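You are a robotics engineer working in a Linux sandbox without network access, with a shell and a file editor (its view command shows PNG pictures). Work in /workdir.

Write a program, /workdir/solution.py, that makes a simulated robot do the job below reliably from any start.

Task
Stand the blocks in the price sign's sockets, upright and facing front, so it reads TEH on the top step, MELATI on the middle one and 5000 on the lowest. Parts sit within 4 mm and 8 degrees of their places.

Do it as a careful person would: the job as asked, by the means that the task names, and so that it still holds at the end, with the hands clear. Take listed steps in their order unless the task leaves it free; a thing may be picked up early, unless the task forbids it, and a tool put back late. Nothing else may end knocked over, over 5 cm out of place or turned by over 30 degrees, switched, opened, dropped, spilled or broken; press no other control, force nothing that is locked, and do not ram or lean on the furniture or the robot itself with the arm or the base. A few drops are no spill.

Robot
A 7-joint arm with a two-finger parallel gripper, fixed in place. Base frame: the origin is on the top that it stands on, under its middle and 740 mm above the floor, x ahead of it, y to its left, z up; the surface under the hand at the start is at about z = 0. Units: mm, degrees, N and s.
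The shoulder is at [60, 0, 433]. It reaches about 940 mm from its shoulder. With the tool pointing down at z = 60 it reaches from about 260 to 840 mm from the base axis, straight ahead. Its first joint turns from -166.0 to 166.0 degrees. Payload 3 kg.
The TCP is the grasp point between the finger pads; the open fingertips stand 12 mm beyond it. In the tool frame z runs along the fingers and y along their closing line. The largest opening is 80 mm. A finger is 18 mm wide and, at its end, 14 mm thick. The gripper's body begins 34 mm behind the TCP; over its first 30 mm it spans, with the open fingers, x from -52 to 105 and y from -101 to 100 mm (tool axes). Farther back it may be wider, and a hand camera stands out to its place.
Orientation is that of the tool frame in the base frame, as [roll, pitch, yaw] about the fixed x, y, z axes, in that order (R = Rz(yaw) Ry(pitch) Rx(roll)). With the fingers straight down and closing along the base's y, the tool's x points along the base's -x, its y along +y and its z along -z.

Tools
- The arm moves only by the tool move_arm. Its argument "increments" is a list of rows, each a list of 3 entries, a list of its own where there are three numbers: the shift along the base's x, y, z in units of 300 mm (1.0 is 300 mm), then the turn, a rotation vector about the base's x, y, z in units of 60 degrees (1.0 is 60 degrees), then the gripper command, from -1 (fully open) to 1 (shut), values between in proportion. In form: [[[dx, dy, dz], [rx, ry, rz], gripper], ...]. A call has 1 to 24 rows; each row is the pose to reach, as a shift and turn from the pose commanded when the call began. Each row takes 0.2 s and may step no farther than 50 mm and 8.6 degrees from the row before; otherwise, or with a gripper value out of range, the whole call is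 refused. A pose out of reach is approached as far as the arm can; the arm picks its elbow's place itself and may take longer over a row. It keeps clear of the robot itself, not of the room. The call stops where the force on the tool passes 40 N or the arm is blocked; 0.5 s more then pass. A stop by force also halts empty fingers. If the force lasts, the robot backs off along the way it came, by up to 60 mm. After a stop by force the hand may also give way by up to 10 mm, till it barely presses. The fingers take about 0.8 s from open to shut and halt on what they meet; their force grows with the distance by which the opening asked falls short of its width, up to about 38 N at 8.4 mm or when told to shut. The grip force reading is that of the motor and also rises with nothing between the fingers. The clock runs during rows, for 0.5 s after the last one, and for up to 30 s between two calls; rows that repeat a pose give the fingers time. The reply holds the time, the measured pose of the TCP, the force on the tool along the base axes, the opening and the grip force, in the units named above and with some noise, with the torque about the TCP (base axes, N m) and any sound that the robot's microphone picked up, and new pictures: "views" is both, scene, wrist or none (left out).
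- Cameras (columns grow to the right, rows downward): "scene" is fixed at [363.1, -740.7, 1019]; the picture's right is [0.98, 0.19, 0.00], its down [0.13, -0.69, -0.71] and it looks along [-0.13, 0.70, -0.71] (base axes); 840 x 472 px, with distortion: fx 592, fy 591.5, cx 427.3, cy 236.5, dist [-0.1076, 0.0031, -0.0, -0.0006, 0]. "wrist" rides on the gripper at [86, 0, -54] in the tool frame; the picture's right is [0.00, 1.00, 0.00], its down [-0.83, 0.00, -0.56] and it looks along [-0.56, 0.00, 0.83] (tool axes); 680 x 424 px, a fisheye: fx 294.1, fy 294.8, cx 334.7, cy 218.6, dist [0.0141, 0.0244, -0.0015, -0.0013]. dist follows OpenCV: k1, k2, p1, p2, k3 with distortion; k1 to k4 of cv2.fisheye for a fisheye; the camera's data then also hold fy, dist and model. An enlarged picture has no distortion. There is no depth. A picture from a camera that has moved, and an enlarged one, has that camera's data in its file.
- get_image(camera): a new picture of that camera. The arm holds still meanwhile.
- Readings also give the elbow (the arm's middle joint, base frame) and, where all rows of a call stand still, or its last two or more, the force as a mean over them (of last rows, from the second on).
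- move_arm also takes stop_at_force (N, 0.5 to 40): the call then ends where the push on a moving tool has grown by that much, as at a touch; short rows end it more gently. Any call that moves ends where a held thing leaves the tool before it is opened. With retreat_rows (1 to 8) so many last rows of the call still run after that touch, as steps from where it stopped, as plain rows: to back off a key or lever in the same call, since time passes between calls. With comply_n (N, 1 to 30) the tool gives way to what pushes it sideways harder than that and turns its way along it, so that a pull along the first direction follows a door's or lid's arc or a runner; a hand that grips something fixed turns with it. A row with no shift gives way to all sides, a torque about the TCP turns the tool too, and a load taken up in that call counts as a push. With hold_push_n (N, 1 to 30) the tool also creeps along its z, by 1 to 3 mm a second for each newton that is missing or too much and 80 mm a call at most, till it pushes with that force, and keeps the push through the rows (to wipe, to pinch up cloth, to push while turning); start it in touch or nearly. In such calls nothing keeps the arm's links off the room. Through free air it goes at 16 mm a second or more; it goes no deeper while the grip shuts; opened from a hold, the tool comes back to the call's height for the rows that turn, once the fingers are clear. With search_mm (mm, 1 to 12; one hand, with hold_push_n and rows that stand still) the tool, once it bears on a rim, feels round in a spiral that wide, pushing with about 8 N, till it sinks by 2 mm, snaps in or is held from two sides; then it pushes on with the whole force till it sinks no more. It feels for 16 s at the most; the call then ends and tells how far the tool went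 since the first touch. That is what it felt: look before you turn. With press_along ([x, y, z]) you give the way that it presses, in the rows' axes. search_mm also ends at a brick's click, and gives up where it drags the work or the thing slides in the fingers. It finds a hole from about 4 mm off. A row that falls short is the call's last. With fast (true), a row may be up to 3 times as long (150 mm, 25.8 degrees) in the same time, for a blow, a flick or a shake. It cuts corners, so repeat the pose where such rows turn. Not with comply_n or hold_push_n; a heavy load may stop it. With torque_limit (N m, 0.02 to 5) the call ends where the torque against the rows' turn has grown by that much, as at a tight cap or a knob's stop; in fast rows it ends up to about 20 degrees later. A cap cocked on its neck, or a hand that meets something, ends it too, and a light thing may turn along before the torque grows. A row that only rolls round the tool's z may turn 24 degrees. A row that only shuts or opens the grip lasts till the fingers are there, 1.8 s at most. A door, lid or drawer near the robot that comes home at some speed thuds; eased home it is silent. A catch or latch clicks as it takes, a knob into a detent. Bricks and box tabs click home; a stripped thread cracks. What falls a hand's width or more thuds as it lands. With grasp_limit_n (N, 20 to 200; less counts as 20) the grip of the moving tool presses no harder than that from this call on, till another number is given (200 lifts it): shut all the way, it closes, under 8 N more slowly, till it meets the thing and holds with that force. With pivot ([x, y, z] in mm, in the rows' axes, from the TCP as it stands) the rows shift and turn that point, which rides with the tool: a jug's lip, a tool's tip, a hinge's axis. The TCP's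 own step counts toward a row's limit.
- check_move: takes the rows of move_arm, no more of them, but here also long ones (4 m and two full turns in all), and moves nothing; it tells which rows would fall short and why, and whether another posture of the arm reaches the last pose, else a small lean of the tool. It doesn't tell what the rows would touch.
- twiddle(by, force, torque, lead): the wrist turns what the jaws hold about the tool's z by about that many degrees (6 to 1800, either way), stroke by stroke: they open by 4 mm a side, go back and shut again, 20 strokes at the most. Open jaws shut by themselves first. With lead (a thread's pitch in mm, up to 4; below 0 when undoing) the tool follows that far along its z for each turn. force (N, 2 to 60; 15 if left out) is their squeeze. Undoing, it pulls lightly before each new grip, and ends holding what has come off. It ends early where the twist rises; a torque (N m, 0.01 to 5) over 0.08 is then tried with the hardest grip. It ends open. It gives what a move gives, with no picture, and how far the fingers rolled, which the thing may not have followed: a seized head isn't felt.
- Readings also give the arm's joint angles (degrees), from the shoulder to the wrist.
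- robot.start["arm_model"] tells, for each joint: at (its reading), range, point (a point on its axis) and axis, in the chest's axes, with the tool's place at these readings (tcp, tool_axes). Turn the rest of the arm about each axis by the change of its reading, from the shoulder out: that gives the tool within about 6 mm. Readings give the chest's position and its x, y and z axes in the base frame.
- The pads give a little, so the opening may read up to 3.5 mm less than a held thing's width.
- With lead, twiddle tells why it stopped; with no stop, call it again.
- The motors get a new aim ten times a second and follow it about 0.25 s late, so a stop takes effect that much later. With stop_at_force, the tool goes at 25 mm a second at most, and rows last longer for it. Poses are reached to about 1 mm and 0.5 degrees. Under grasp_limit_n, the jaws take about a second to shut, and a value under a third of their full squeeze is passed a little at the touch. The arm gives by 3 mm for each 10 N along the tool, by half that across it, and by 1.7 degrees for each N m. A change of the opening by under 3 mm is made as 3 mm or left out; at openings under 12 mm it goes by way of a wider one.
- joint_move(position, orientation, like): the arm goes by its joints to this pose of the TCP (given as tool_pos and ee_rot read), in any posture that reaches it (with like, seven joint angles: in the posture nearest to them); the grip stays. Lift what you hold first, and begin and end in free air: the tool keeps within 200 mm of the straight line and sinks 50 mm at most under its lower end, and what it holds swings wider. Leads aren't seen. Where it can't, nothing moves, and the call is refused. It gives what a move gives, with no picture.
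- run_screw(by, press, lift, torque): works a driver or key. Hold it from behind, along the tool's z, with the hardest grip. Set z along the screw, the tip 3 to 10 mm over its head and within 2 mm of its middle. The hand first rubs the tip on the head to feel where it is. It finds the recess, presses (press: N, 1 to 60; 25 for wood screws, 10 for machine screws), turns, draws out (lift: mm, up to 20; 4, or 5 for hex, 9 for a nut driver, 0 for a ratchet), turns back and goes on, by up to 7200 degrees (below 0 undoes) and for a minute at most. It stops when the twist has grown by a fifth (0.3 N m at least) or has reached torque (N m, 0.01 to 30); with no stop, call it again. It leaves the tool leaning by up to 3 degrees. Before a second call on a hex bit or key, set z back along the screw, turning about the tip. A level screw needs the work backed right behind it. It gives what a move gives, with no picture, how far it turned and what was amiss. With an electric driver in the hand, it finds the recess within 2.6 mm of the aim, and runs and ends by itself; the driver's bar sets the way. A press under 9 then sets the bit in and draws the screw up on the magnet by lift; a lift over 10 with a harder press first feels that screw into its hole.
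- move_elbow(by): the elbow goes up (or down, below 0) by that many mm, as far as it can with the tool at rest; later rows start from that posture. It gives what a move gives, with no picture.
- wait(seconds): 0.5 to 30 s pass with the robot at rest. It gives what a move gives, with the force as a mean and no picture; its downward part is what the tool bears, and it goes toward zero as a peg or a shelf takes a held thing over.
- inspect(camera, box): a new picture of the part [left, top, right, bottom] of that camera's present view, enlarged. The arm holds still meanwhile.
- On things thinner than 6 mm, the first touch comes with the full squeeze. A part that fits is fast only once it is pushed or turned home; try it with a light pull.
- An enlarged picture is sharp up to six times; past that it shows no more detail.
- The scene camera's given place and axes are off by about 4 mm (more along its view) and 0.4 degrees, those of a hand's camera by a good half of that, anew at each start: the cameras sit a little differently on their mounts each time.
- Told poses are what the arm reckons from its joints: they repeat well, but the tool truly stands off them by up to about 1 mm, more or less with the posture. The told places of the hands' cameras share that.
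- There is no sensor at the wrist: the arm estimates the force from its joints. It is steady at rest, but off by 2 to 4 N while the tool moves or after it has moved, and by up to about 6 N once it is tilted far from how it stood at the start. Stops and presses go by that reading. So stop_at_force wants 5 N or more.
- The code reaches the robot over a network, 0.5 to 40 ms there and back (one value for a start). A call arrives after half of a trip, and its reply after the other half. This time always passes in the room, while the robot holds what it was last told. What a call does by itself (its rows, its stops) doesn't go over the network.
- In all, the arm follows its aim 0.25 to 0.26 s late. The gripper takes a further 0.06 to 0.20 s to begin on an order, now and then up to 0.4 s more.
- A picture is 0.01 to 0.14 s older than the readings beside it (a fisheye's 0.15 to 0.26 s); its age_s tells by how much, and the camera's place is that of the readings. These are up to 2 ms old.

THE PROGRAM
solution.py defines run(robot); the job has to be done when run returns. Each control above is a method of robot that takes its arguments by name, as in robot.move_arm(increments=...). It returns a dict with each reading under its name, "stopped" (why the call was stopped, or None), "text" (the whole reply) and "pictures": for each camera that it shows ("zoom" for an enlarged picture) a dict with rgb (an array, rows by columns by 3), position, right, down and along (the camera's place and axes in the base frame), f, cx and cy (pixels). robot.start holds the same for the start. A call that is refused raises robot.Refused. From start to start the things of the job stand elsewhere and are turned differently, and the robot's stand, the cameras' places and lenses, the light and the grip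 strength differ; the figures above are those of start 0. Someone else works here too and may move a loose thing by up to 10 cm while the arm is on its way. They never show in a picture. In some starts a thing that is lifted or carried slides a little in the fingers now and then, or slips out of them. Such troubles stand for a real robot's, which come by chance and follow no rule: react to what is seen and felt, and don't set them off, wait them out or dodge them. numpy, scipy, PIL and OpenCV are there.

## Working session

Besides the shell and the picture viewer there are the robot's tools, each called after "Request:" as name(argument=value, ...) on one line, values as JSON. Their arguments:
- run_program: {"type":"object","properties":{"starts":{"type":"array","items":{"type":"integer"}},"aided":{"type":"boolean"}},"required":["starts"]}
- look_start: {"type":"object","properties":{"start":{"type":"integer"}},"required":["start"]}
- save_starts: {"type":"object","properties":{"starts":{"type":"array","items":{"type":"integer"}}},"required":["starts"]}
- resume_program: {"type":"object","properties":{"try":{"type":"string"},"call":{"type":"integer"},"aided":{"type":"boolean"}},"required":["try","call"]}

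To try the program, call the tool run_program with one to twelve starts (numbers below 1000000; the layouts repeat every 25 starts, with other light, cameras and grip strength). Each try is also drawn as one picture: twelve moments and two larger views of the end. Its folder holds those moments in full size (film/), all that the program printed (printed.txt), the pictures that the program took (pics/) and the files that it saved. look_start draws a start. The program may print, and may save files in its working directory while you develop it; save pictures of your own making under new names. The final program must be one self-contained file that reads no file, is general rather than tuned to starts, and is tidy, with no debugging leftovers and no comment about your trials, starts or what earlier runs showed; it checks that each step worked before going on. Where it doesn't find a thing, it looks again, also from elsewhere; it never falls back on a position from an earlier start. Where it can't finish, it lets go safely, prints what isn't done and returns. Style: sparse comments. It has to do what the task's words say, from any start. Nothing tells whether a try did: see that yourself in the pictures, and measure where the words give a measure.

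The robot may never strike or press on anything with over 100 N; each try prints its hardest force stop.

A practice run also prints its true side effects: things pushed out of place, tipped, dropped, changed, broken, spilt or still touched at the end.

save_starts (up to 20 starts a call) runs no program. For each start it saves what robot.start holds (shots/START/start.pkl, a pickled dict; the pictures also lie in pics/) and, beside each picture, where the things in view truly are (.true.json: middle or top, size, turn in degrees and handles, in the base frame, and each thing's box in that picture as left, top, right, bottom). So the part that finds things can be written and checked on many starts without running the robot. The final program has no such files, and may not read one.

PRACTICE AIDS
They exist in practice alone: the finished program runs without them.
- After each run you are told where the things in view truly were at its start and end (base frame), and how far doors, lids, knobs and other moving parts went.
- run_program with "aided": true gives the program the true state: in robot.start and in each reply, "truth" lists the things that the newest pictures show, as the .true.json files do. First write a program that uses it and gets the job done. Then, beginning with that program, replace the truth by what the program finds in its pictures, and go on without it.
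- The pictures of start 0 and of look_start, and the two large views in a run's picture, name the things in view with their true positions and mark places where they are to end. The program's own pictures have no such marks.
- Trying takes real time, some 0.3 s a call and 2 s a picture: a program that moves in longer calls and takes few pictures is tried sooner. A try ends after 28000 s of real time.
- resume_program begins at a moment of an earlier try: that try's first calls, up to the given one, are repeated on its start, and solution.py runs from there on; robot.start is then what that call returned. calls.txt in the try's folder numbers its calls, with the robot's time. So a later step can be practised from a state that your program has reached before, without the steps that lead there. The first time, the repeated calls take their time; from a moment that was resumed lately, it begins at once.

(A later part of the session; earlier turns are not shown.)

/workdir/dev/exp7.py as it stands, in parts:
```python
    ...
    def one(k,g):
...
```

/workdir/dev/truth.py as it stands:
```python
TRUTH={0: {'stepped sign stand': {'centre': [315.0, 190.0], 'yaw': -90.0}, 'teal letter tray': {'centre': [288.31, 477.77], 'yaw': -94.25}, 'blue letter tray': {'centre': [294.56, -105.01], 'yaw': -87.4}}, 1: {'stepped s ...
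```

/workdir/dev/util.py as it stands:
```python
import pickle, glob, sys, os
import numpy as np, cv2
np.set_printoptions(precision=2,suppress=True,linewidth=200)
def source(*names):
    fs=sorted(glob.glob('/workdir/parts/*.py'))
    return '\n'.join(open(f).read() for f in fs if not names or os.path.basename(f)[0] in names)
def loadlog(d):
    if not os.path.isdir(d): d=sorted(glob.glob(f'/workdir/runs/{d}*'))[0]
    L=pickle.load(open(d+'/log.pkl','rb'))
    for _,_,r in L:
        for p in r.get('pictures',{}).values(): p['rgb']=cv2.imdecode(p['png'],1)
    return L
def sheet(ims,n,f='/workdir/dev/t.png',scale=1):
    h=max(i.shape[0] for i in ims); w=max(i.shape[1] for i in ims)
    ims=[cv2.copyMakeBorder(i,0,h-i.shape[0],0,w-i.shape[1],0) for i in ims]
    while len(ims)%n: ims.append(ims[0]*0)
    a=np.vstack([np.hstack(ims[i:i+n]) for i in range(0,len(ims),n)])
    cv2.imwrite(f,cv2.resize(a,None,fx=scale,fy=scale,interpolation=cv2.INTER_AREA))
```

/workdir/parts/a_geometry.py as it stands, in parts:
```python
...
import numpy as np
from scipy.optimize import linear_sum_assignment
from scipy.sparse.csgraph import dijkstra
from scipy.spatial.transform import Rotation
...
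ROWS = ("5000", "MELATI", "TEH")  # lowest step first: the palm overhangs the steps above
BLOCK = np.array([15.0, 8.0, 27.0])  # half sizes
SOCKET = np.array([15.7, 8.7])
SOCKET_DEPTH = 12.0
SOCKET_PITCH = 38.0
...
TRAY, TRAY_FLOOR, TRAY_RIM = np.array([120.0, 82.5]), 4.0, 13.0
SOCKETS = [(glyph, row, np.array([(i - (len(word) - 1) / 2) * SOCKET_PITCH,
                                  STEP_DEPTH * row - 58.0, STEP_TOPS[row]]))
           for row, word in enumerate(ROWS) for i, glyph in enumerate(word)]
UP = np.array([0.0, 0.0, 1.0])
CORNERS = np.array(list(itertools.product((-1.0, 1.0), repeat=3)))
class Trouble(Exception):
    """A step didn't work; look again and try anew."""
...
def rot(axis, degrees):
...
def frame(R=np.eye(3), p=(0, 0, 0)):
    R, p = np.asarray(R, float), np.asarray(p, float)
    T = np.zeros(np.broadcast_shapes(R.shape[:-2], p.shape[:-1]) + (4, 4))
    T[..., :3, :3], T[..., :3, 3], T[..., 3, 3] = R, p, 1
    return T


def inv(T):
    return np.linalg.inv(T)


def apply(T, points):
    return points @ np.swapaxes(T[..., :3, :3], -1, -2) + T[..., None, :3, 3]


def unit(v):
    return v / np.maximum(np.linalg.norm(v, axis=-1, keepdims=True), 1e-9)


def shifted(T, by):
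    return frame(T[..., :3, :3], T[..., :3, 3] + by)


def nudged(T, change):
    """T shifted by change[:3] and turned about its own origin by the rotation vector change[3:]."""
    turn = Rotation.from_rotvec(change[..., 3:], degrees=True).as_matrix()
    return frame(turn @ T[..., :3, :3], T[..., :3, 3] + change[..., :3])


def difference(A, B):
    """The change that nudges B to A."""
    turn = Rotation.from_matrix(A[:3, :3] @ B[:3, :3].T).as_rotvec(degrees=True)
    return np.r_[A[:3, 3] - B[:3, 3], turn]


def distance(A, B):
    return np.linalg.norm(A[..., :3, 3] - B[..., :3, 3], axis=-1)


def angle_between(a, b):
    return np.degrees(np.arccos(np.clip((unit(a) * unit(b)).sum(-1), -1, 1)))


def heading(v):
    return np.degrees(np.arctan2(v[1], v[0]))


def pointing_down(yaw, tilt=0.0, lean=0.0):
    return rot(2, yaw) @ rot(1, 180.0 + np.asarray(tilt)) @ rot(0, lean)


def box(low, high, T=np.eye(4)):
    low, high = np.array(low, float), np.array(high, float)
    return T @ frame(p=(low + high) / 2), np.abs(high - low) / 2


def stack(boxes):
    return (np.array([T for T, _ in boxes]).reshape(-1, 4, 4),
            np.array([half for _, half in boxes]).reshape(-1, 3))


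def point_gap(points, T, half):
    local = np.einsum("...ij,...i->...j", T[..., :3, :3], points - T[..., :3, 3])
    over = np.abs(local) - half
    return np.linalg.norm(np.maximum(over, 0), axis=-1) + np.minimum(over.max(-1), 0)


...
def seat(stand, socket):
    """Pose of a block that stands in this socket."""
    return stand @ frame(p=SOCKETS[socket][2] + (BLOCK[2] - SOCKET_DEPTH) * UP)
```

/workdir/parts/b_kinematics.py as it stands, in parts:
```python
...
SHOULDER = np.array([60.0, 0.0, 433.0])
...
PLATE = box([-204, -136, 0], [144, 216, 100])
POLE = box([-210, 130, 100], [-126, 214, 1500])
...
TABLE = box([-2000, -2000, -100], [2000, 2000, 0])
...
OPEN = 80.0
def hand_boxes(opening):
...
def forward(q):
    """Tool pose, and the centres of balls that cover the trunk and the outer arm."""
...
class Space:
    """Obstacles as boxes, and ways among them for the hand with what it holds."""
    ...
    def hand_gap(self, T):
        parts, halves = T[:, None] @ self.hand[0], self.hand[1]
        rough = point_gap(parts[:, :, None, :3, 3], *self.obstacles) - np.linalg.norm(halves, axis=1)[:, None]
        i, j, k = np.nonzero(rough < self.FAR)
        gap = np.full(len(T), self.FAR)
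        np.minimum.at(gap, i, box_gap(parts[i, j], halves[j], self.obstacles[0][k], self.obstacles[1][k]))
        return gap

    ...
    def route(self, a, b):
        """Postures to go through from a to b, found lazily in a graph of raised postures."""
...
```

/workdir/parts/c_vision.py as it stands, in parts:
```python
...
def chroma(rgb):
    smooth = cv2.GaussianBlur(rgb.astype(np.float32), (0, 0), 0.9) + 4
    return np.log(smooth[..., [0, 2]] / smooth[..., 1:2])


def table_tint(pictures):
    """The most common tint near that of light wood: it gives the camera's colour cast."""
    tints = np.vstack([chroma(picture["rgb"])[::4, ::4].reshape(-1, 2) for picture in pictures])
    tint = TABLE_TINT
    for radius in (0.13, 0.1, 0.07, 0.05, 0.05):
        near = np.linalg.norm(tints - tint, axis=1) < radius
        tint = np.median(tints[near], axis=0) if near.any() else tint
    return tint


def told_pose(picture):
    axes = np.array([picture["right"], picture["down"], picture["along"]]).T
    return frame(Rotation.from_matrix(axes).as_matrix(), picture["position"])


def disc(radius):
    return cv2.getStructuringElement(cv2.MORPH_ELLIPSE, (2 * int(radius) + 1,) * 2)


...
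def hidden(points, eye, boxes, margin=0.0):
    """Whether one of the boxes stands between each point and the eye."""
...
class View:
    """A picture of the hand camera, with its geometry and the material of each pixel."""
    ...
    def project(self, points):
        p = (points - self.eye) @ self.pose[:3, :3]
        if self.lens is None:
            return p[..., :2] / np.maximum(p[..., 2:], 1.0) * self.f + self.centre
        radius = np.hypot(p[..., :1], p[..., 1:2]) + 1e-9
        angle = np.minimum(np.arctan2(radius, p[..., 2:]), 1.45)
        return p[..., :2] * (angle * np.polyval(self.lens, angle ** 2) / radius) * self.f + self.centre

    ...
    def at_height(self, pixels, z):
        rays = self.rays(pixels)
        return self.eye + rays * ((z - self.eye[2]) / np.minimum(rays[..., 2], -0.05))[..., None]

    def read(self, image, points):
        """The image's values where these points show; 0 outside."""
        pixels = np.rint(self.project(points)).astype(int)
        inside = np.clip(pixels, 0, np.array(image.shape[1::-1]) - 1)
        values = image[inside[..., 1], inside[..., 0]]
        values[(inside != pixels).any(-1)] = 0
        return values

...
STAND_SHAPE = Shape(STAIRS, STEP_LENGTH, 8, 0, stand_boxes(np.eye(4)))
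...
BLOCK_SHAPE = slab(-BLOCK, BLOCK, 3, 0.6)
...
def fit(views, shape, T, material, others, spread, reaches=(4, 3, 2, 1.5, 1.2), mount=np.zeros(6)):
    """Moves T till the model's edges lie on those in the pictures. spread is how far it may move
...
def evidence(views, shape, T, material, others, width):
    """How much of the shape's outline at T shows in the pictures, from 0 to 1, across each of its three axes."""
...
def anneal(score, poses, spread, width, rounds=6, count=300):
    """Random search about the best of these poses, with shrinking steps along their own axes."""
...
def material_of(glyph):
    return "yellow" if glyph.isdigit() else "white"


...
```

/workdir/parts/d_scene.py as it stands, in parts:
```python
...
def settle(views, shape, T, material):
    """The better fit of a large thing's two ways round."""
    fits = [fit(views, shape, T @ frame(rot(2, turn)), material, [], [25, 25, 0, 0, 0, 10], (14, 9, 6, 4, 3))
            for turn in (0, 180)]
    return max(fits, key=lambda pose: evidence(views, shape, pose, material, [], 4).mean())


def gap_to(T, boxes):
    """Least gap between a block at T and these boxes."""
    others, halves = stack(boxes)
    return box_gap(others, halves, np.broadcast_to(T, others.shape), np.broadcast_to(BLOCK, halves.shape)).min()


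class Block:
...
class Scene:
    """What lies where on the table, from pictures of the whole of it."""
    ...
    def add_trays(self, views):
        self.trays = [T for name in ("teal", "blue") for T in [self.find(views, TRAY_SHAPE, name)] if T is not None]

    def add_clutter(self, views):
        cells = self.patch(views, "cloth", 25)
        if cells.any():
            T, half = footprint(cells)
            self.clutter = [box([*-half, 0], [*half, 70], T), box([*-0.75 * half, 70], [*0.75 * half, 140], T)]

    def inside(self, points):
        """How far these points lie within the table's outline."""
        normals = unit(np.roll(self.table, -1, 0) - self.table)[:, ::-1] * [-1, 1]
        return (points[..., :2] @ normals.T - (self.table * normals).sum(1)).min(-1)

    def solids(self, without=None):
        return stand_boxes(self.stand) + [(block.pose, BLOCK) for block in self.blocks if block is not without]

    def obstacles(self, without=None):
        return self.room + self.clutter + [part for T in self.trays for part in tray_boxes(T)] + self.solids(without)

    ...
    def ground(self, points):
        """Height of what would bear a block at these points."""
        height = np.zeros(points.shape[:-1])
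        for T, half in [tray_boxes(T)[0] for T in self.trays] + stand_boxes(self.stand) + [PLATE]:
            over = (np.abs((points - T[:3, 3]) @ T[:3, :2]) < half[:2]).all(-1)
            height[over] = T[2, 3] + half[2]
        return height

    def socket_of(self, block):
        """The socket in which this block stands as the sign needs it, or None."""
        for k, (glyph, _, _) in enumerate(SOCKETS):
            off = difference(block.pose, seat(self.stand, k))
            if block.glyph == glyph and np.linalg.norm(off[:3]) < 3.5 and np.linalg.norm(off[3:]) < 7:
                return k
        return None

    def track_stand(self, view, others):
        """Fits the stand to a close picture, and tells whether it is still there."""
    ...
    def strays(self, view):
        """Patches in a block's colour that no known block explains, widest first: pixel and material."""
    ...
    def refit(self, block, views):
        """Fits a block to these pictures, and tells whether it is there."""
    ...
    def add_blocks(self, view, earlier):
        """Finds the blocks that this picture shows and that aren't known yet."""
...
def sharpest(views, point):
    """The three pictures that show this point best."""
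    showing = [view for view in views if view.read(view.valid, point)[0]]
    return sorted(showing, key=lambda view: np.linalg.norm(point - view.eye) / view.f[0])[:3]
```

View /workdir/dev/t.png

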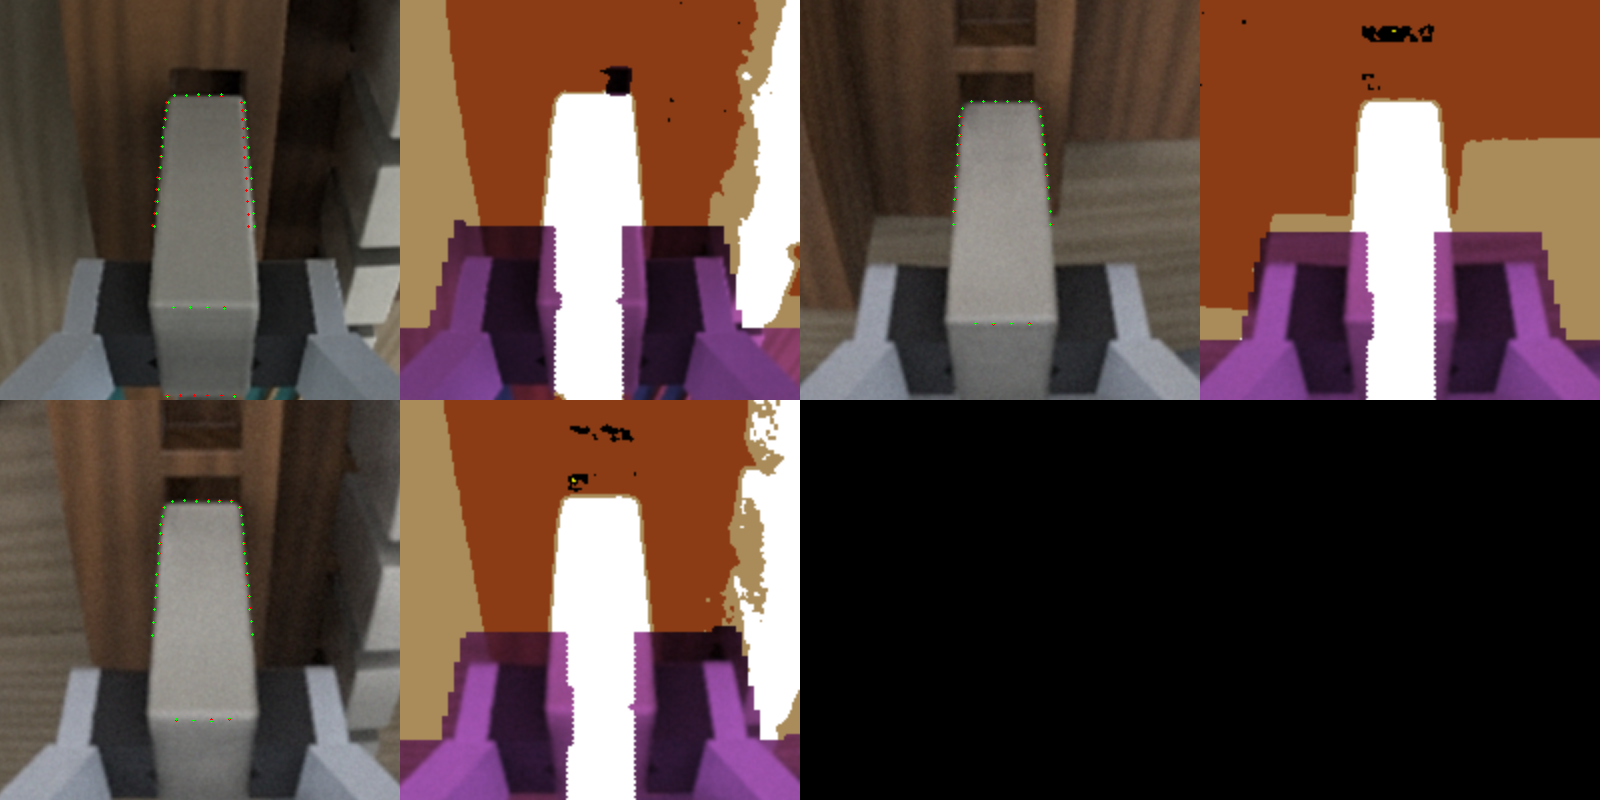

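```bash
cd /workdir; cat > parts/e_arm.py <<'E'


# ---------------------------------------------------------------- moving, gripping and looking

LEVEL = 155.0  # the hand travels above this, clear of anything that may stand or be put on the table
EVERYTHING = box([-2000, -2000, 0], [2000, 2000, LEVEL - 15])
TOUCH = 9.0


def closing_axis(in_hand):
    return np.abs(in_hand[1, :3]).argmax()


def squared(in_hand):
    """The pose that a block takes between shut jaws."""
    face = in_hand[:3, closing_axis(in_hand)]
    turn = np.degrees(np.cross(face * np.sign(face[1]), [0, 1, 0]))
    return nudged(in_hand, np.r_[0, -in_hand[1, 3], 0, turn])


class Arm:
    def __init__(self, robot):
        self.robot, self.state = robot, robot.start
        self.aim, self.opening = self.pose, OPEN
        self.held = self.in_hand = self.perch = None
        picture = robot.start["pictures"]["wrist"]
        self.camera, self.reseat, self.tint = inv(self.pose) @ told_pose(picture), np.eye(4), table_tint(picture)

    @property
    def pose(self):
        return frame(Rotation.from_euler("xyz", self.state["ee_rot"], degrees=True).as_matrix(), self.state["tool_pos"])

    @property
    def joints(self):
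        return np.array(self.state["joint angles"])

    def space(self, obstacles):
        return Space(obstacles, self.state["grip_width"], self.in_hand if self.held else None)

    def boxes(self):
        """Fingers, palm and what they hold."""
        parts = hand_boxes(self.state["grip_width"])[:5] + ([(self.in_hand, BLOCK)] if self.held else [])
        return [(self.pose @ T, half) for T, half in parts]

    def grips(self, in_hand):
        return abs(self.state["grip_width"] + 0.5 - 2 * BLOCK[closing_axis(in_hand)]) < 3.5

    def took(self, reply, aim):
        """Takes in the reply to a move, and tells whether the hand got where it should."""
        self.state = reply
        arrived = not reply["stopped"] and (np.abs(difference(self.pose, aim)) < 2.5).all()
        self.aim = aim if arrived else self.pose
        if self.held and not self.grips(self.in_hand):
            self.held = None
            raise Trouble("the block has slipped out of the fingers")
        return arrived

    def rows(self, change, shares, **options):
        increments = [[(change[:3] * share / 300).tolist(), (change[3:] * share / 60).tolist(), 1 - self.opening / 40]
                      for share in shares]
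        return self.took(self.robot.move_arm(increments=increments, **options), nudged(self.aim, change))

    def line(self, T, step=25.0, **options):
        change = difference(T, self.aim)
        count = int(min(max(np.linalg.norm(change[:3]) / step, np.linalg.norm(change[3:]) / 6) + 1, 24))
        return self.rows(change, np.arange(1, count + 1) / count, **options)

    def grip(self, opening):
        if opening != self.opening:
            self.opening, self.held = opening, None
            self.rows(np.zeros(6), [0])

    def hop(self, q, splits=3):
        T, halfway = forward(q)[0], (self.joints + q) / 2
        try:
            reply = self.robot.joint_move(position=T[:3, 3].tolist(), like=q.tolist(), orientation=Rotation.from_matrix(
                T[:3, :3]).as_euler("xyz", degrees=True).tolist())
        except self.robot.Refused:
            if not splits:
                raise Trouble("the arm refuses the way") from None
            self.hop(halfway, splits - 1)
            return self.hop(q, splits - 1)
        if not self.took(reply, T):
            raise Trouble("the arm was stopped on its way")

    def travel(self, q, room):
        way = self.space(room + [EVERYTHING]).route(self.joints, q)
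        if way is None:
            raise Trouble("there is no clear way")
        for posture in way:
            self.hop(posture)

    def descend(self, T, force=TOUCH, step=25.0):
        """Feels its way down to T, and remembers the way back."""
        if self.perch is None:
            self.perch = self.aim
        return self.line(T, step, stop_at_force=force)

    def rise(self, way=UP):
        """Goes back up to the level of travel."""
        if self.perch is not None:
            if not self.line(shifted(self.aim, way * max(self.perch[2, 3] - self.aim[2, 3], 0) / way[2])):
                raise Trouble("the hand was held back on its way up")
            self.perch = None

    def look(self, between_fingers=False):
        self.rows(np.zeros(6), [0], views="wrist")
        masked = self.boxes()[4:5] if between_fingers else self.boxes()
        return View(self.state["pictures"]["wrist"], self.reseat, self.tint, masked)

    def zoom(self, view, points):
        """An enlarged part of the view just taken, round these points."""
        pixels, size = view.project(points), np.array(view.rgb.shape[1::-1])
        half = np.clip(np.ptp(pixels, axis=0) / 2 + 10, 60, size / 2)
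        middle = np.clip((pixels.min(0) + pixels.max(0)) / 2, half, size - half)
        reply = self.robot.inspect(camera="wrist", box=np.r_[middle - half, middle + half].astype(int).tolist())
        return View(reply["pictures"]["zoom"], self.reseat, self.tint, self.boxes())

    def track_held(self, view):
        """Measures how the held block lies in the fingers, where it may slide and turn."""
        model, closing = (self.held.material, []), np.eye(3)[closing_axis(self.in_hand)]
        expected, slide = self.pose @ self.in_hand, np.r_[8.5 - 8 * closing, 0.5 + 15 * closing]

        def score(T, width):
            return evidence([view], BLOCK_SHAPE, T, *model, width)

        T = fit([view], BLOCK_SHAPE, expected, *model, slide)
        if score(T, 1.4).min() < 0.7:
            steps = np.random.default_rng(0).uniform(-1, 1, (2000, 6)) * np.r_[22 - 22 * closing, 60 * closing]
            rough = anneal(lambda poses, width: score(poses, width).mean(-1) - 0.003 * distance(poses, expected),
                           expected @ nudged(np.eye(4), steps), np.r_[2 - 2 * closing, 4 * closing], 3)
            T = max(T, fit([view], BLOCK_SHAPE, rough, *model, slide), key=lambda pose: score(pose, 1).mean())
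        if score(T, 1.4).mean() < SURE_OF_BLOCK:
            raise Trouble("the block in the fingers can't be made out")
        if np.linalg.norm(difference(T, expected)[3:]) < 3:
            T = fit([view], BLOCK_SHAPE, frame(expected[:3, :3], T[:3, 3]), *model, slide * [1, 1, 1, 0, 0, 0])
        self.in_hand = inv(self.pose) @ T
E
cat > parts/f_plan.py <<'E'


# ---------------------------------------------------------------- planning

def all_grasps():
    """Tool poses in a block's frame, with their closing axis, a number for their direction, and a cost."""
    offsets = [np.unique(np.r_[side, np.negative(side)]) for side in ((0, 6, 12), (0, 6.5, 9, 11), (0, 8, 15, 21, 25))]
    pad = np.array(list(itertools.product(np.linspace(-8, 8, 9), [0], np.linspace(-11, 11, 12))))
    grasps = []
    for number, (axis, side, angle) in enumerate(itertools.product(range(3), (1, -1), range(0, 360, 10))):
        y, z = side * np.eye(3)[axis], rot(axis, angle)[:, axis - 1]
        places = np.array(list(itertools.product(*[[0] if i == axis else offsets[i] for i in range(3)])))
        poses = frame(np.array([np.cross(y, z), y, z]).T, places)
        hold = (np.abs(apply(poses, pad)) <= BLOCK).all(-1).mean(-1)
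        cost = 50 * (1 - hold) + 0.7 * np.abs(places @ np.cross(y, z)) + 0.1 * (places @ z) + 15 * (axis != 1)
        grasps += [(T, axis, number, c) for T, c, h in zip(poses, cost, hold) if h > 0.3]
    return [np.array(column) for column in zip(*grasps)]


GRASPS, GRASP_AXES, GRASP_DIRECTIONS, GRASP_COSTS = all_grasps()
PLAYS = {16.0: 0, 7.0: 25}  # how much wider than the block the jaws open, and its cost
RELEASE = 8.0
RESTS = np.array([np.eye(3), rot(1, 90), rot(1, -90), rot(0, 90), rot(0, -90), rot(0, 180)])


def way_up(tool):
    """The steepest direction in which open jaws leave a block without touching it."""
    return unit(UP - tool[..., :3, 1] * tool[..., 2:3, 1])


def perch_over(tool, in_hand, way):
    """The pose from which the hand comes down to this one, with itself and the block above LEVEL."""
    parts, halves = stack(hand_boxes(OPEN) + [(in_hand, BLOCK)])
    lowest = apply(tool @ parts, CORNERS * halves[:, None])[..., 2].min()
    return shifted(tool, way * max(LEVEL - lowest, 30) / way[2])


def slant_cost(tools):
    tilt = angle_between(tools[..., :3, 2], -UP)
    return np.where((tilt < 72) & (np.abs(tools[..., 2, 1]) < 0.65), 0.7 * tilt, np.inf)


def turns_needed(T, block):
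    """How often a block at T has to be tipped over till it stands the right way up."""
    upward = T[2, 2] if block.glyph else abs(T[2, 2])
    return 0 if upward > 0.8 else 2 if upward < -0.8 else 1


class Planner:
    """Chooses grasps and places for one block in the scene as it is now."""

    def __init__(self, scene, block, joints, failures):
        self.scene, self.block, self.joints, self.failures = scene, block, joints, failures
        self.obstacles = scene.obstacles(block)
        self.sources = {}

    def clearance_cost(self, tools, ways, axes, play, extra=()):
        gap = np.where(np.isfinite(slant_cost(tools)), Space.FAR, -1)
        for axis, height in itertools.product(np.unique(axes), (0, 12, 28, 50, 85)):
            chosen = (axes == axis) & (gap > 1.5)
            space = Space(self.obstacles + list(extra), 2 * BLOCK[axis] + play)
            gap[chosen] = np.minimum(gap[chosen], space.hand_gap(shifted(tools[chosen], height * ways[chosen])))
        cost = slant_cost(tools) + 8 * np.maximum(5.5 - gap, 0)
        for failure in self.failures:
            cost += 40 * ((distance(tools, failure) < 30) & (np.abs(tools - failure)[:, :3, :3].max((1, 2)) < 0.25))
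        return np.where(gap > 1.5, cost, np.inf)

    def reach(self, tool, in_hand, way, near):
        """Cost and joint angles of the perch from which the arm gets down to this pose."""
        perch = perch_over(tool, in_hand, way)
        return Space(self.obstacles, 40).posture([perch, (perch + tool) / 2, tool], near)

    def place_cost(self, tools, axes):
        return self.clearance_cost(tools, np.broadcast_to(UP, (len(tools), 3)), axes, RELEASE)

    def carries(self, source, target):
        """Yields cost, grasp, play and perch for each direction of grasp that takes the block from source to target."""
        rough = GRASP_COSTS + slant_cost(source @ GRASPS) + slant_cost(target @ GRASPS)
        order = np.argsort(rough)[:np.isfinite(rough).sum()]
        known = self.sources.setdefault(source.tobytes(), np.full((len(PLAYS), len(GRASPS)), np.nan))
        done = set()
        for chunk in np.array_split(order, len(order) // 250 + 1):
            new = chunk[np.isnan(known[0, chunk])]
            tools = source @ GRASPS[new]
            known[:, new] = [penalty + self.clearance_cost(tools, way_up(tools), GRASP_AXES[new], play, [(source, BLOCK)])
                             for play, penalty in PLAYS.items()]
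            chunk = chunk[np.isfinite(known[:, chunk].min(0))]
            costs = GRASP_COSTS[chunk] + known[:, chunk].min(0) + self.place_cost(target @ GRASPS[chunk], GRASP_AXES[chunk])
            for cost, i in sorted(zip(costs, chunk)):
                if np.isfinite(cost) and GRASP_DIRECTIONS[i] not in done:
                    done.add(GRASP_DIRECTIONS[i])
                    G = GRASPS[i]
                    pick, q = self.reach(source @ G, inv(G), way_up(source @ G), self.joints)
                    place = np.inf if q is None else self.reach(target @ G, inv(G), UP, q)[0]
                    if np.isfinite(place):
                        yield cost + pick + place, G, list(PLAYS)[known[:, i].argmin()], q

    def carry(self, source, target, choices=8):
        return min(itertools.islice(self.carries(source, target), choices), key=lambda plan: plan[0], default=None)

    def spots(self):
        """A few bare places on the table with room for the hand round them."""
        cells = GRID[::4, ::4][cv2.erode(self.scene.bare.astype(np.uint8), disc(6))[::4, ::4] > 0]
        room = point_gap(cells[:, None] + 10 * UP, *stack([part for part in self.obstacles if part is not TABLE])).min(1)
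        cost = (0.3 * np.abs(np.linalg.norm((cells - SHOULDER)[:, :2], axis=1) - 480) + 0.6 * np.maximum(170 - room, 0)
                + 0.1 * np.linalg.norm(cells - self.scene.stand[:3, 3], axis=1))
        cost[(room < 55) | (self.scene.inside(cells) < 70)] = np.inf
        spots = []
        while len(spots) < 3 and np.isfinite(cost).any():
            spots.append(cells[cost.argmin()])
            cost[np.linalg.norm(cells - spots[-1], axis=1) < 130] = np.inf
        return spots

    def rests(self, source, turns):
        """Poses on the table that leave this many tips to do, the least turned from source first."""
        poses = []
        for spot in self.spots():
            swing = rot(2, heading(spot - SHOULDER) - heading(source[:3, 3] - SHOULDER)) @ source[:3, :3]
            here = [frame(rot(2, yaw) @ R, spot + UP * (np.abs(R[2]) @ BLOCK)) for R in RESTS for yaw in range(0, 360, 45)]
            poses += sorted((T for T in here if turns_needed(T, self.block) == turns),
                            key=lambda T: -(T[:3, :3] * swing).sum())
        return poses

    def leads_on(self, rest, seats):
        """Whether the block can be taken from this rest to a socket, or to a rest that is nearer to that."""
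        turns = turns_needed(rest, self.block)
        targets = self.rests(rest, turns - 1)[:8] if turns else seats
        return not targets or any(self.carry(rest, T, 1) for T in targets)

    def by_way_of_table(self, seats):
        """The carry to a place on the table from which the block gets farther, and that place."""
        source = self.block.pose
        for turns in range(turns_needed(source, self.block) + 1):
            for rest in self.rests(source, turns):
                if self.carry(source, rest, 1) and self.leads_on(rest, seats):
                    return self.carry(source, rest), rest
        return None, None

    def put(self, in_hand, targets):
        """The first of these places that the block can go to as it is held, and the perch over it."""
        for target in targets:
            tool = target @ inv(in_hand)
            if np.isfinite(self.place_cost(tool[None], closing_axis(in_hand)[None])[0]):
                q = self.reach(tool, in_hand, UP, self.joints)[1]
                if q is not None:
                    return target, q
        return None, None


def viewpoint(arm, scene, target, facings, eyes):
    """Joint angles for a picture of the target from about one of these directions, and away from these eyes."""
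    yaw, tilt, lean, bearing, span = np.array(list(itertools.product(
        range(0, 360, 15), range(-36, 40, 12), (-20, 0, 20), (-22, 0, 22), (240, 290, 350))), float).T
    R = pointing_down(yaw, tilt, lean)
    sight = (R @ arm.camera[:3, :3] @ rot(1, bearing) @ rot(0, 9))[:, :, 2]
    eye = target - sight * span[:, None]
    tools = frame(R, eye - R @ arm.camera[:3, 3])
    cost = (2 * np.min([angle_between(-sight, facing) for facing in facings], axis=0)
            + 0.3 * np.abs(tilt) + 0.6 * np.abs(lean) + 0.4 * np.abs(bearing) + 0.2 * np.abs(span - 270))
    cost += 80 * hidden(eye, target, [part for part in scene.solids() if point_gap(target, *part) > 3])
    for used in eyes:
        cost += 50 * (np.linalg.norm(eye - used, axis=1) < 90)
    order = np.argsort(cost)[:2500]
    space, best = arm.space(scene.room + [EVERYTHING]), (np.inf, None)
    for i in order[space.hand_gap(tools[order]) > 15]:
        if cost[i] + 30 > best[0]:
            break
        effort, q = space.posture([tools[i]], arm.joints)
        best = min(best, (cost[i] + 0.5 * effort, q), key=lambda option: option[0])
    return best[1]
E
cat > parts/g_job.py <<'E'


# ---------------------------------------------------------------- the job

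# Poses for pictures of the whole table: bearings, tilt, radius and height. Later ones serve when a thing isn't found.
OVERVIEWS = [((60, 0, -60), 15, 370, 430), ((80, 30, -25, -80), 30, 380, 400), ((70, 15, -35, -85), 5, 350, 450)]
MOUNT_DOUBT = np.array([2.5, 2.5, 2.5, 0.25, 0.25, 0.25])
OVER_SOCKET = SOCKET_DEPTH + 12.0
SEATING_FORCE = 18.0


class Job:
    def __init__(self, robot):
        self.robot, self.arm = robot, Arm(robot)
        self.scene, self.views = None, []
        self.failures = []  # tool poses at which something went wrong
        self.given_up = set()
        self.surveys_in_vain = 0
        self.rest = None  # where the held block is to be set down, if not in a socket

    # ------------------------------------------------------------ looking

    def survey(self):
        """Finds everything anew."""
        arm = self.arm
        arm.rise()
        if not arm.held:
            arm.grip(OPEN)
        room = self.scene.room if self.scene else [PLATE, POLE, TABLE]
        bearings, tilt, radius, height = OVERVIEWS[self.surveys_in_vain % len(OVERVIEWS)]
        self.views = []
        for bearing in bearings[::1 if arm.pose[1, 3] > 0 else -1]:
            T = frame(pointing_down(bearing, tilt), SHOULDER * [1, 1, 0] + rot(2, bearing) @ [radius, 0, height])
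            q = arm.space(room).posture([T], arm.joints)[1]
            if q is not None:
                arm.travel(q, room)
                self.views.append(arm.look())
        overviews = list(self.views)
        self.scene = scene = Scene(overviews)
        self.measure_stand()
        scene.add_trays(self.views)
        self.examine(apply(scene.stand, CORNERS * [130, 80, 65] + 65 * UP))
        self.find_blocks(overviews)
        self.read_blocks()
        scene.add_clutter([view for view in self.views if view.lens is not None])

    def look_at(self, target, facings):
        q = viewpoint(self.arm, self.scene, target, facings, [view.eye for view in self.views])
        if q is not None:
            self.arm.travel(q, self.scene.room)
            self.views.append(self.arm.look())
        return q is not None

    def measure_stand(self):
        """Looks at the stand from the side and the front; that also shows how the camera really sits on the hand."""
        scene = self.scene
        x, y, _, centre = scene.stand[:3].T
        for facings in ([x + 2 * UP, -x + 2 * UP], [-y + 1.1 * UP]):
            self.look_at(centre + 65 * UP, facings)
        for view in self.views:
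            view.pose = view.told
        scene.stand = fit(self.views, STAND_SHAPE, settle(self.views, STAND_SHAPE, scene.stand, "stand"), "stand", [],
                          [20, 20, 0, 0, 0, 10], (8, 6, 4, 3, 2, 2, 2), MOUNT_DOUBT)
        self.arm.reseat = inv(self.views[0].told) @ self.views[0].pose
        if min(evidence([view], STAND_SHAPE, scene.stand, "stand", [], 2)[:2].min() for view in self.views[-2:]) < SURE_OF_STAND:
            raise Trouble("the pictures of the stand don't agree")

    def examine(self, region):
        """Enlarges this region of the last picture, and finds and reads the blocks in it."""
        scene, view = self.scene, self.arm.zoom(self.views[-1], region)
        earlier = self.views[:-1]
        for block in [block for block in scene.blocks if not block.glyph]:
            if view.read(view.valid, apply(block.pose, CORNERS * BLOCK)).all():
                scene.refit(block, [view] + sharpest(earlier, block.pose[None, :3, 3]))
        scene.add_blocks(view, earlier)
        for block in scene.blocks:
            block.read(view, scene.solids(block))
        self.views.append(view)

    def find_blocks(self, overviews):
        """Has a close look at each patch in a block's colour that is still unexplained."""
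        scene, visited = self.scene, []
        while len(scene.blocks) + bool(self.arm.held) < len(SOCKETS) and len(visited) < 8:
            spots = [view.at_height(pixel, 35) for view in overviews for pixel, _ in scene.strays(view)]
            spots = [spot for spot in spots if sum(np.linalg.norm(spot - seen) < 45 for seen in visited) == 0]
            if not spots:
                return
            trays = [T for T in scene.trays if all(np.linalg.norm(T[:3, 3] + 35 * UP - seen) > 1 for seen in visited)
                     and any(point_gap(spot - 35 * UP, T, np.r_[TRAY, 1]) < 5 for spot in spots)]
            if trays:
                T = min(trays, key=lambda T: distance(T, self.arm.pose))
                side = -T[:3, 1] * np.sign(T[:3, 1] @ (T[:3, 3] - SHOULDER))
                facing, half = side + 1.3 * UP, [135, 85, 35]
            else:
                T, half = frame(p=spots[0] - 35 * UP), [80, 80, 50]
                facing = -scene.stand[:3, 1] + 2 * UP
            visited.append(T[:3, 3] + 35 * UP)
            if self.look_at(visited[-1], [facing]):
                self.examine(apply(T, CORNERS * half + 35 * UP))

    def read_blocks(self):
        for block in list(self.scene.blocks):
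            for _ in range(3):
                fronts = [-block.pose[:3, 1]] + ([] if block.backed else [block.pose[:3, 1]])
                facings = [front + 0.9 * UP for front in fronts if front[2] > -0.35]
                if block.glyph or not facings or not self.look_at(block.pose[:3, 3], facings):
                    break
                self.examine(block.pose[:3, 3] + CORNERS * [110, 110, 35])

    # ------------------------------------------------------------ handling

    def pick(self, block, plan):
        arm, scene = self.arm, self.scene
        _, grasp, play, q = plan
        arm.grip(2 * BLOCK[closing_axis(inv(grasp))] + play)
        self.failures.append(block.pose @ grasp)
        arm.travel(q, scene.room)
        if not scene.refit(block, [arm.look()]):
            raise Trouble("a block is no longer where it was")
        tool = block.pose @ grasp
        if not arm.descend(tool):
            raise Trouble("the hand met something on its way to a block")
        opening, in_hand = arm.opening, squared(inv(arm.pose) @ block.pose)
        arm.grip(0)
        if not arm.grips(in_hand):
            arm.grip(opening)
            raise Trouble("the fingers missed a block")
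        self.failures.pop()
        arm.held, arm.in_hand = block, in_hand
        scene.blocks.remove(block)
        arm.rise(way_up(tool))

    def aim_over(self, socket):
        """Checks block and stand in one picture; tells whether the grasp is still as planned."""
        arm, planned = self.arm, self.arm.in_hand
        view = arm.look(between_fingers=True)
        arm.track_held(view)
        if socket is not None and not self.scene.track_stand(view, arm.boxes()):
            raise Trouble("the stand is no longer where it was")
        return (np.abs(difference(arm.in_hand, planned)) < 3).all()

    def insert(self, socket):
        arm, scene = self.arm, self.scene

        def tool(height):
            return shifted(seat(scene.stand, socket) @ inv(arm.in_hand), height * UP)

        if not arm.descend(tool(OVER_SOCKET)):
            raise Trouble("the block met something on its way to the socket")
        if not self.aim_over(socket):
            return False
        seated = tool(0)
        if not arm.descend(tool(SOCKET_DEPTH + 4)):
            raise Trouble("the block met something over the socket")
        arm.descend(shifted(seated, -1.5 * UP), SEATING_FORCE, step=4)
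        if arm.pose[2, 3] > seated[2, 3] + 3:
            arm.rows(np.zeros(6), [0, 0], hold_push_n=8, search_mm=4, press_along=[0, 0, -1])
        if arm.pose[2, 3] > seated[2, 3] + 4:
            raise Trouble("the block doesn't go into its socket")
        return True

    def let_go(self, target):
        """Opens, rises, and checks that the block stays at the target."""
        arm, block = self.arm, self.arm.held
        arm.grip(2 * BLOCK[closing_axis(arm.in_hand)] + RELEASE)
        block.pose = target
        self.scene.blocks.append(block)
        arm.rise()
        if not self.scene.refit(block, [arm.look()]):
            raise Trouble("a block didn't stay where it was put")

    def put(self):
        """Takes the held block to its socket if it can go there, or else to the table."""
        arm, scene, block = self.arm, self.scene, self.arm.held
        planner = self.planner(block)
        sockets = self.sockets_for(block)
        seats = [seat(scene.stand, k) for k in sockets]
        rests = (T for turns in range(3) for T in planner.rests(arm.pose @ arm.in_hand, turns))
        target, q = planner.put(arm.in_hand, itertools.chain(seats if self.rest is None else [self.rest], rests))
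        if target is None:
            raise Trouble("there is no place for the block as it is held")
        socket = next((k for k, T in zip(sockets, seats) if T is target), None)
        self.failures.append(target @ inv(arm.in_hand))
        arm.travel(q, scene.room)
        as_planned = self.aim_over(socket)
        if as_planned and socket is None:
            tool = target @ inv(arm.in_hand)
            arm.descend(shifted(tool, -UP))
            if arm.pose[2, 3] > tool[2, 3] + 6:
                raise Trouble("the block met something on its way to the table")
        elif as_planned:
            as_planned, target = self.insert(socket), seat(scene.stand, socket)
        self.failures.pop()
        if as_planned:
            self.let_go(target)
            if socket is None:
                self.views = [arm.look()]
                self.read_blocks()
        arm.rise()

    # ------------------------------------------------------------ choosing

    def planner(self, block):
        return Planner(self.scene, block, self.arm.joints, self.failures)

    def unfilled(self):
        filled = {self.scene.socket_of(block) for block in self.scene.blocks} if self.scene else set()
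        return [k for k in range(len(SOCKETS)) if k not in filled]

    def due(self):
        """The empty sockets of the lowest unfinished step."""
        sockets = [k for k in self.unfilled() if k not in self.given_up]
        return [k for k in sockets if SOCKETS[k][1] == SOCKETS[sockets[0]][1]]

    def in_the_way(self, socket, without=None):
        T = seat(self.scene.stand, socket)
        return [block for block in self.scene.blocks if block is not without
                and min(gap_to(shifted(T, height * UP), [(block.pose, BLOCK)]) for height in (0, 50)) < 2.5]

    def sockets_for(self, block):
        return [k for k in self.due() if SOCKETS[k][0] == block.glyph and not self.in_the_way(k, block)]

    def fetch(self):
        """Picks up the block that helps most; tells whether there was one."""
        scene = self.scene
        loose = [block for block in scene.blocks if scene.socket_of(block) is None]
        for k in self.due():
            plans = [(plan, block) for block in loose if k in self.sockets_for(block)
                     for plan in [self.planner(block).carry(block.pose, seat(scene.stand, k))] if plan]
            if plans:
                plan, block = min(plans, key=lambda option: option[0][0])
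                self.rest = None
                self.pick(block, plan)
                return True
        needed = [block for block in loose if self.sockets_for(block)]
        if not needed:
            needed = [block for k in self.due() for block in loose
                      if not block.glyph and block.material == material_of(SOCKETS[k][0])]
        busy = [block.pose for block in needed] + [seat(scene.stand, k) for k in self.due()]
        near = [block for block in loose if block not in needed and scene.ground(block.pose[None, :3, 3])[0] > TRAY_FLOOR
                or block not in needed and any(distance(block.pose, other.pose) < 120 for other in needed)]
        for block in needed + sorted(near, key=lambda block: min(distance(block.pose, T) for T in busy)):
            seats = [seat(scene.stand, k) for k in self.sockets_for(block)]
            plan, self.rest = self.planner(block).by_way_of_table(seats)
            if plan:
                self.pick(block, plan)
                return True
        return False

    def work(self):
        """Goes on till a fresh survey shows nothing left that can be done."""
        stale, troubles = True, 0
        for _ in range(120):
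            try:
                surveyed = stale
                if stale:
                    self.survey()
                    stale = False
                if self.arm.held:
                    self.put()
                elif self.due() and self.fetch():
                    self.surveys_in_vain = 0
                elif not self.due() and surveyed:
                    return
                else:
                    stale = True
                    self.surveys_in_vain += surveyed
                    if self.surveys_in_vain >= len(OVERVIEWS):
                        self.given_up.update(self.due())
                        self.surveys_in_vain = 0
            except (Trouble, self.robot.Refused) as trouble:
                print(f"Looking again: {trouble}.")
                self.surveys_in_vain += stale
                stale, troubles = True, troubles + 1
                if troubles > 20:
                    return

    def finish(self):
        """Sets down what is still held, lifts the hand clear and tells what isn't done."""
        arm = self.arm
        try:
            arm.rise()
            if arm.held:
                planner = self.planner(arm.held)
                target, q = planner.put(arm.in_hand, [T for turns in range(3) for T in planner.rests(arm.pose, turns)])
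                if q is not None:
                    arm.travel(q, self.scene.room)
                arm.descend(shifted(arm.aim, -arm.aim[2, 3] * UP))
                arm.grip(arm.state["grip_width"] + RELEASE)
                arm.rise()
        except (Trouble, self.robot.Refused) as trouble:
            print(f"While clearing up: {trouble}.")
        missing = [f"{SOCKETS[k][0]} of {ROWS[SOCKETS[k][1]]}" for k in self.unfilled()]
        print("Not done: " + ", ".join(missing) + "." if missing else "The sign reads " + " ".join(ROWS[::-1]) + ".")


def run(robot):
    job = Job(robot)
    job.work()
    job.finish()
E
python3 - <<'E'
s=open('/workdir/parts/c_vision.py').read()
s=s.replace("def table_tint(pictures):","def table_tint(picture):").replace("""np.vstack([chroma(picture["rgb"])[::4, ::4].reshape(-1, 2) for picture in pictures])""","""chroma(picture["rgb"])[::3, ::3].reshape(-1, 2)""")
open('/workdir/parts/c_vision.py','w').write(s)
s=open('/workdir/parts/a_geometry.py').read()
s=s.replace("from scipy.optimize import linear_sum_assignment\n","").replace("SOCKET = np.array([15.7, 8.7])\n","")
open('/workdir/parts/a_geometry.py','w').write(s)
E
cat > dev/p1.py <<'E'
# offline planning of whole jobs on all layouts
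import sys,time; sys.path.insert(0,'/workdir/dev')
from util import *
from truth import TRUTH
exec(source())
def P(t,z=0): return frame(rot(2,t['yaw']),[*t['centre'][:2],z])
def fake_scene(n):
    th=TRUTH[n]; sc=Scene.__new__(Scene); sc.stand=P(th['stepped sign stand']); sc.blocks=[]; sc.trays=[]
    for nm,rows in (('teal letter tray',('L0E ','5M0T')),('blue letter tray',(' TA0','HI E'))):
        sc.trays.append(P(th[nm])@frame(p=[0,2.5,0]))
        for j,w in enumerate(rows):
            for i,g in enumerate(w):
                if g!=' ': b=Block(P(th[nm])@frame(p=[(i-1.5)*58,(j-.5)*85,31]),material_of(g)); b.glyph=g; sc.blocks.append(b)
    d=np.subtract(th['teal letter tray']['centre'],th['blue letter tray']['centre']); yaw=round(heading(d)/45)*45-90
    F=frame(rot(2,yaw)); te=(inv(F)@[*th['teal letter tray']['centre'],0,1])
    sc.room=[PLATE,POLE,TABLE,box([590,-1500,0],[2000,1500,1500],F)]
    C=F@frame(p=[te[0]-20,te[1]+265,0]); sc.clutter=[box([-95,-120,0],[95,120,70],C),box([-71,-90,70],[71,90,140],C)]
    sc.table=apply(F,np.array([[-150,te[1]-950,0],[590,te[1]-950,0],[590,te[1]+280,0],[-150,te[1]+280,0.]]))[:,:2]
    sc.bare=(sc.inside(GRID)>0)
    return sc
Q0=np.array([0,5,0,133,0,42,0.])
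class FakeArm:
    joints=Q0; held=None
    camera=frame(np.array([[0,1,0],[-.829,0,-.559],[-.559,0,.829]]).T,[86,0,-54])
    def space(s,o): return Space(o,80)
class FakeJob(Job):
    def __init__(s,sc): s.scene=sc; s.arm=FakeArm(); s.failures=[]; s.given_up=set(); s.rest=None; s.log=[]; s.bad=0
    def go(s,q,held=None):
        way=Space(s.scene.room+[EVERYTHING],32,held).route(s.arm.joints,q)
        if way is None: s.log.append('NOROUTE'); s.bad+=1
        s.arm.joints=q
    def pick(s,block,plan):
        c,G,play,q=plan; s.go(q); s.scene.blocks.remove(block); T=block.pose@G
        ks=s.sockets_for(block); pl=s.planner(block)
        target,q2=pl.put(inv(G),[seat(s.scene.stand,k) for k in ks] if s.rest is None else [s.rest])
        s.go(q2,inv(G)); block.pose=target; s.scene.blocks.append(block); U=target@G
        ax='xyz'[closing_axis(inv(G))]; t=lambda T:round(np.degrees(np.arcsin(T[2,0])))
        s.log.append(block.glyph+('' if s.rest is None else '>table%d'%turns_needed(target,block))+('' if ax=='y' and t(T)==0==t(U) and play>10 else '(%s %d/%d%s)'%(ax,t(T),t(U),'' if play>10 else 'n'))+('' if abs(G[2,3]-15)<1 else ':%d'%G[2,3]))
if __name__=='__main__':
  for n in map(int,sys.argv[1:]):
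    j=FakeJob(fake_scene(n)); t0=time.time()
    while j.due() and len(j.log)<25 and j.fetch(): pass
    print(n,'left',j.unfilled(),'%.0fs'%(time.time()-t0),' '.join(j.log),flush=True)
E
cd dev; (python3 p1.py 0 1 2 3 4 5 6 7 8 9 10 11 12 > o1.txt 2>&1 &  python3 p1.py 13 14 15 16 17 18 19 20 21 22 23 24 > o2.txt 2>&1; wait); cat o1.txt o2.txt
```

```text
Still running in the background as job /tmp/bash_jobs.1000/05b7609c787c (pid 3193).
```

```bash
cd /workdir/dev; cat o1.txt o2.txt
```

```text
0 left [] 26s NOROUTE 5(y -10/-10):25 0(y -10/-10):25 0(y -10/-10):25 0>table0 0(y -10/-10):25 M E(y 10/10) L(y -10/-10) A(y -10/-10) T(y 10/10) I(y 10/10) T(x 30/30):8 E(y 20/20):8 H(y 10/10):8
1 left [] 22s NOROUTE 5:21 0(y 10/10):25 0(y -10/-10):25 0>table0(y -20/-20):8 0:21 M E L A(y 10/10) T(y 20/20) I(y -10/-10) T(x -10/-10):8 E H(y -10/-10):8
2 left [] 22s 5:21 0:21 0:21 0>table0(x 30/30):21 0(y 10/10):25 M E L A(y -10/-10) T(y 10/10) I(y 30/30):21 T(y -10/-10):8 E H(y 20/20):8
3 left [3, 4, 5, 6, 7, 8, 9, 10, 11, 12] 156s NOROUTE 5(y 10/10):25 0(y -10/-10):25 0(y -10/-10):25 A>table0(y -20/-20):8 E>table0(x 10/10):8 T>table0(x -10/-10):0
4 left [] 21s 5:21 0:21 0(y 10/10):25 0>table0(x 30/30):21 0(y 10/10):25 M E L A(y -10/-10) T(y 10/10) I(y -10/-10) T(y -10/-10):8 E H(y -20/-20):8
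5 left [] 23s 5(y -10/-10):25 0:21 0:21 0>table0(x 30/30):21 0(y 10/10):25 M E L(y -10/-10) A(y 20/20) T I T(y -10/-10):8 E H(y 20/20)
6 left [] 26s NOROUTE 5(y -10/-10):25 0(y -10/-10):25 0(y -10/-10):25 0>table0 0(y -10/-10):25 M E(y 20/20) L(y -10/-10) A(y -10/-10) T:21 I T(x -10/-10):8 E(y -10/-10):8 H(y 10/10):8
7 left [] 29s NOROUTE 0:21 0:21 5>table0(y -30/-30) 5:21 0>table0(x 30/30):21 0(y 10/10):25 M(y -10/-10) E L(y -20/-20) A(y 10/10) T I T(x -10/-10):8 E(y 10/10):8 H(y 20/20):8
8 left [] 18s NOROUTE 5:21 0:21 0(y -10/-10):25 0(y -10/-10):25 M E L A(y -10/-10) T(y 20/20) I(y -10/-10) T(x -10/-10):8 E(y -30/-30):8 H(y 20/20):8
9 left [] 25s 0:21 0:21 0(y -10/-10):25 5>table0(y 20/20):8 5:21 M E L(y 20/20) A(y -10/-10) T I(y 20/20) T(y -10/-10):8 E(y -10/-10):8 H
10 left [] 23s 5(y -10/-10):25 0:21 0:21 0>table0(y 60/60):8 0(y 10/10):25 M E L(y -10/-10) A(y 20/20) T I T(y -10/-10):8 E H(y 20/20)
11 left [] 30s 0:21 0:21 5>table0(y -30/-30) 5:21 0>table0(x 30/30):21 0:21 M(y -10/-10) E L(y -30/-30) A(y -10/-10) T I(y 20/20) T(y -10/-10):8 E(y -10/-10):8 H(y 10/10):8
12 left [] 24s 0:21 0:21 0(y 10/10):25 5>table0(y -30/-30) 5:21 M E L(y 20/20) A(y -10/-10) T I(y 20/20) T(y -10/-10):8 E(y -10/-10):8 H(y -10/-10):8
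13 left [] 22s NOROUTE 5:21 0(y -10/-10):25 0(y -10/-10):25 0(y -10/-10):25 M E L A(y 10/10) T(y 30/30):21 I(y -10/-10) NOROUTE T(x 40/40):8 NOROUTE E H(y -20/-20):8
14 left [1, 3, 4, 5, 6, 7, 8, 9, 10, 11, 12] 541s NOROUTE 5(y -10/-10):25 0(x 10/10):21 T>table0 M>table0(y -10/-10) A>table0(y -10/-10):8 E>table0(x -10/-10):8 NOROUTE E>table0(x -10/-10):0 T>table0(y -10/-10)
15 left [] 23s NOROUTE 5:21 0(y 10/10):25 0:21 0>table0(y 50/50):0 0:21 M E L A(y 10/10):21 T(y 30/30):21 I(y -10/-10) T(x -10/-10):8 E H(y 10/10):8
16 left [] 22s 5(y -10/-10):25 0:21 0:21 0>table0(x 30/30):21 0(y 10/10):25 M E L(y -10/-10) A(y -10/-10) T I T(y -10/-10):8 E H(y 20/20):8
17 left [] 22s NOROUTE 5:21 0:21 0(y -10/-10):25 0>table0(y -20/-20):8 0:21 M E L A(y 10/10) T(y 20/20) I(y -10/-10) T(y -10/-10):8 E H
18 left [] 21s NOROUTE 5(y -10/-10):25 0:21 0:21 0>table0(y 10/10):8 0(y 10/10):25 M E L(y -10/-10) A(y 20/20) T(y 10/10) I(y -10/-10) T(y -10/-10) E(y -10/-10):8 H(y -20/-20):8
19 left [] 25s NOROUTE 0:21 0:21 0(y 10/10):25 5>table0(y -30/-30) 5:21 M(y -10/-10) E L(y -20/-20) A(y 20/20) T I(y 10/10) T(y 10/10) E(y 10/10):8 H(y 20/20):8
20 left [] 30s 5(y 10/10):25 0(y 10/10):25 0(y -10/-10):25 0>table0(y -10/-10) 0(y -10/-10):25 M E L(y 10/10) T(y 20/20) I(y 10/10) A>table0(x 50/50):21 A(y 10/10) T(x 40/40):8 E(y 30/30):8 H(y -10/-10):8
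```

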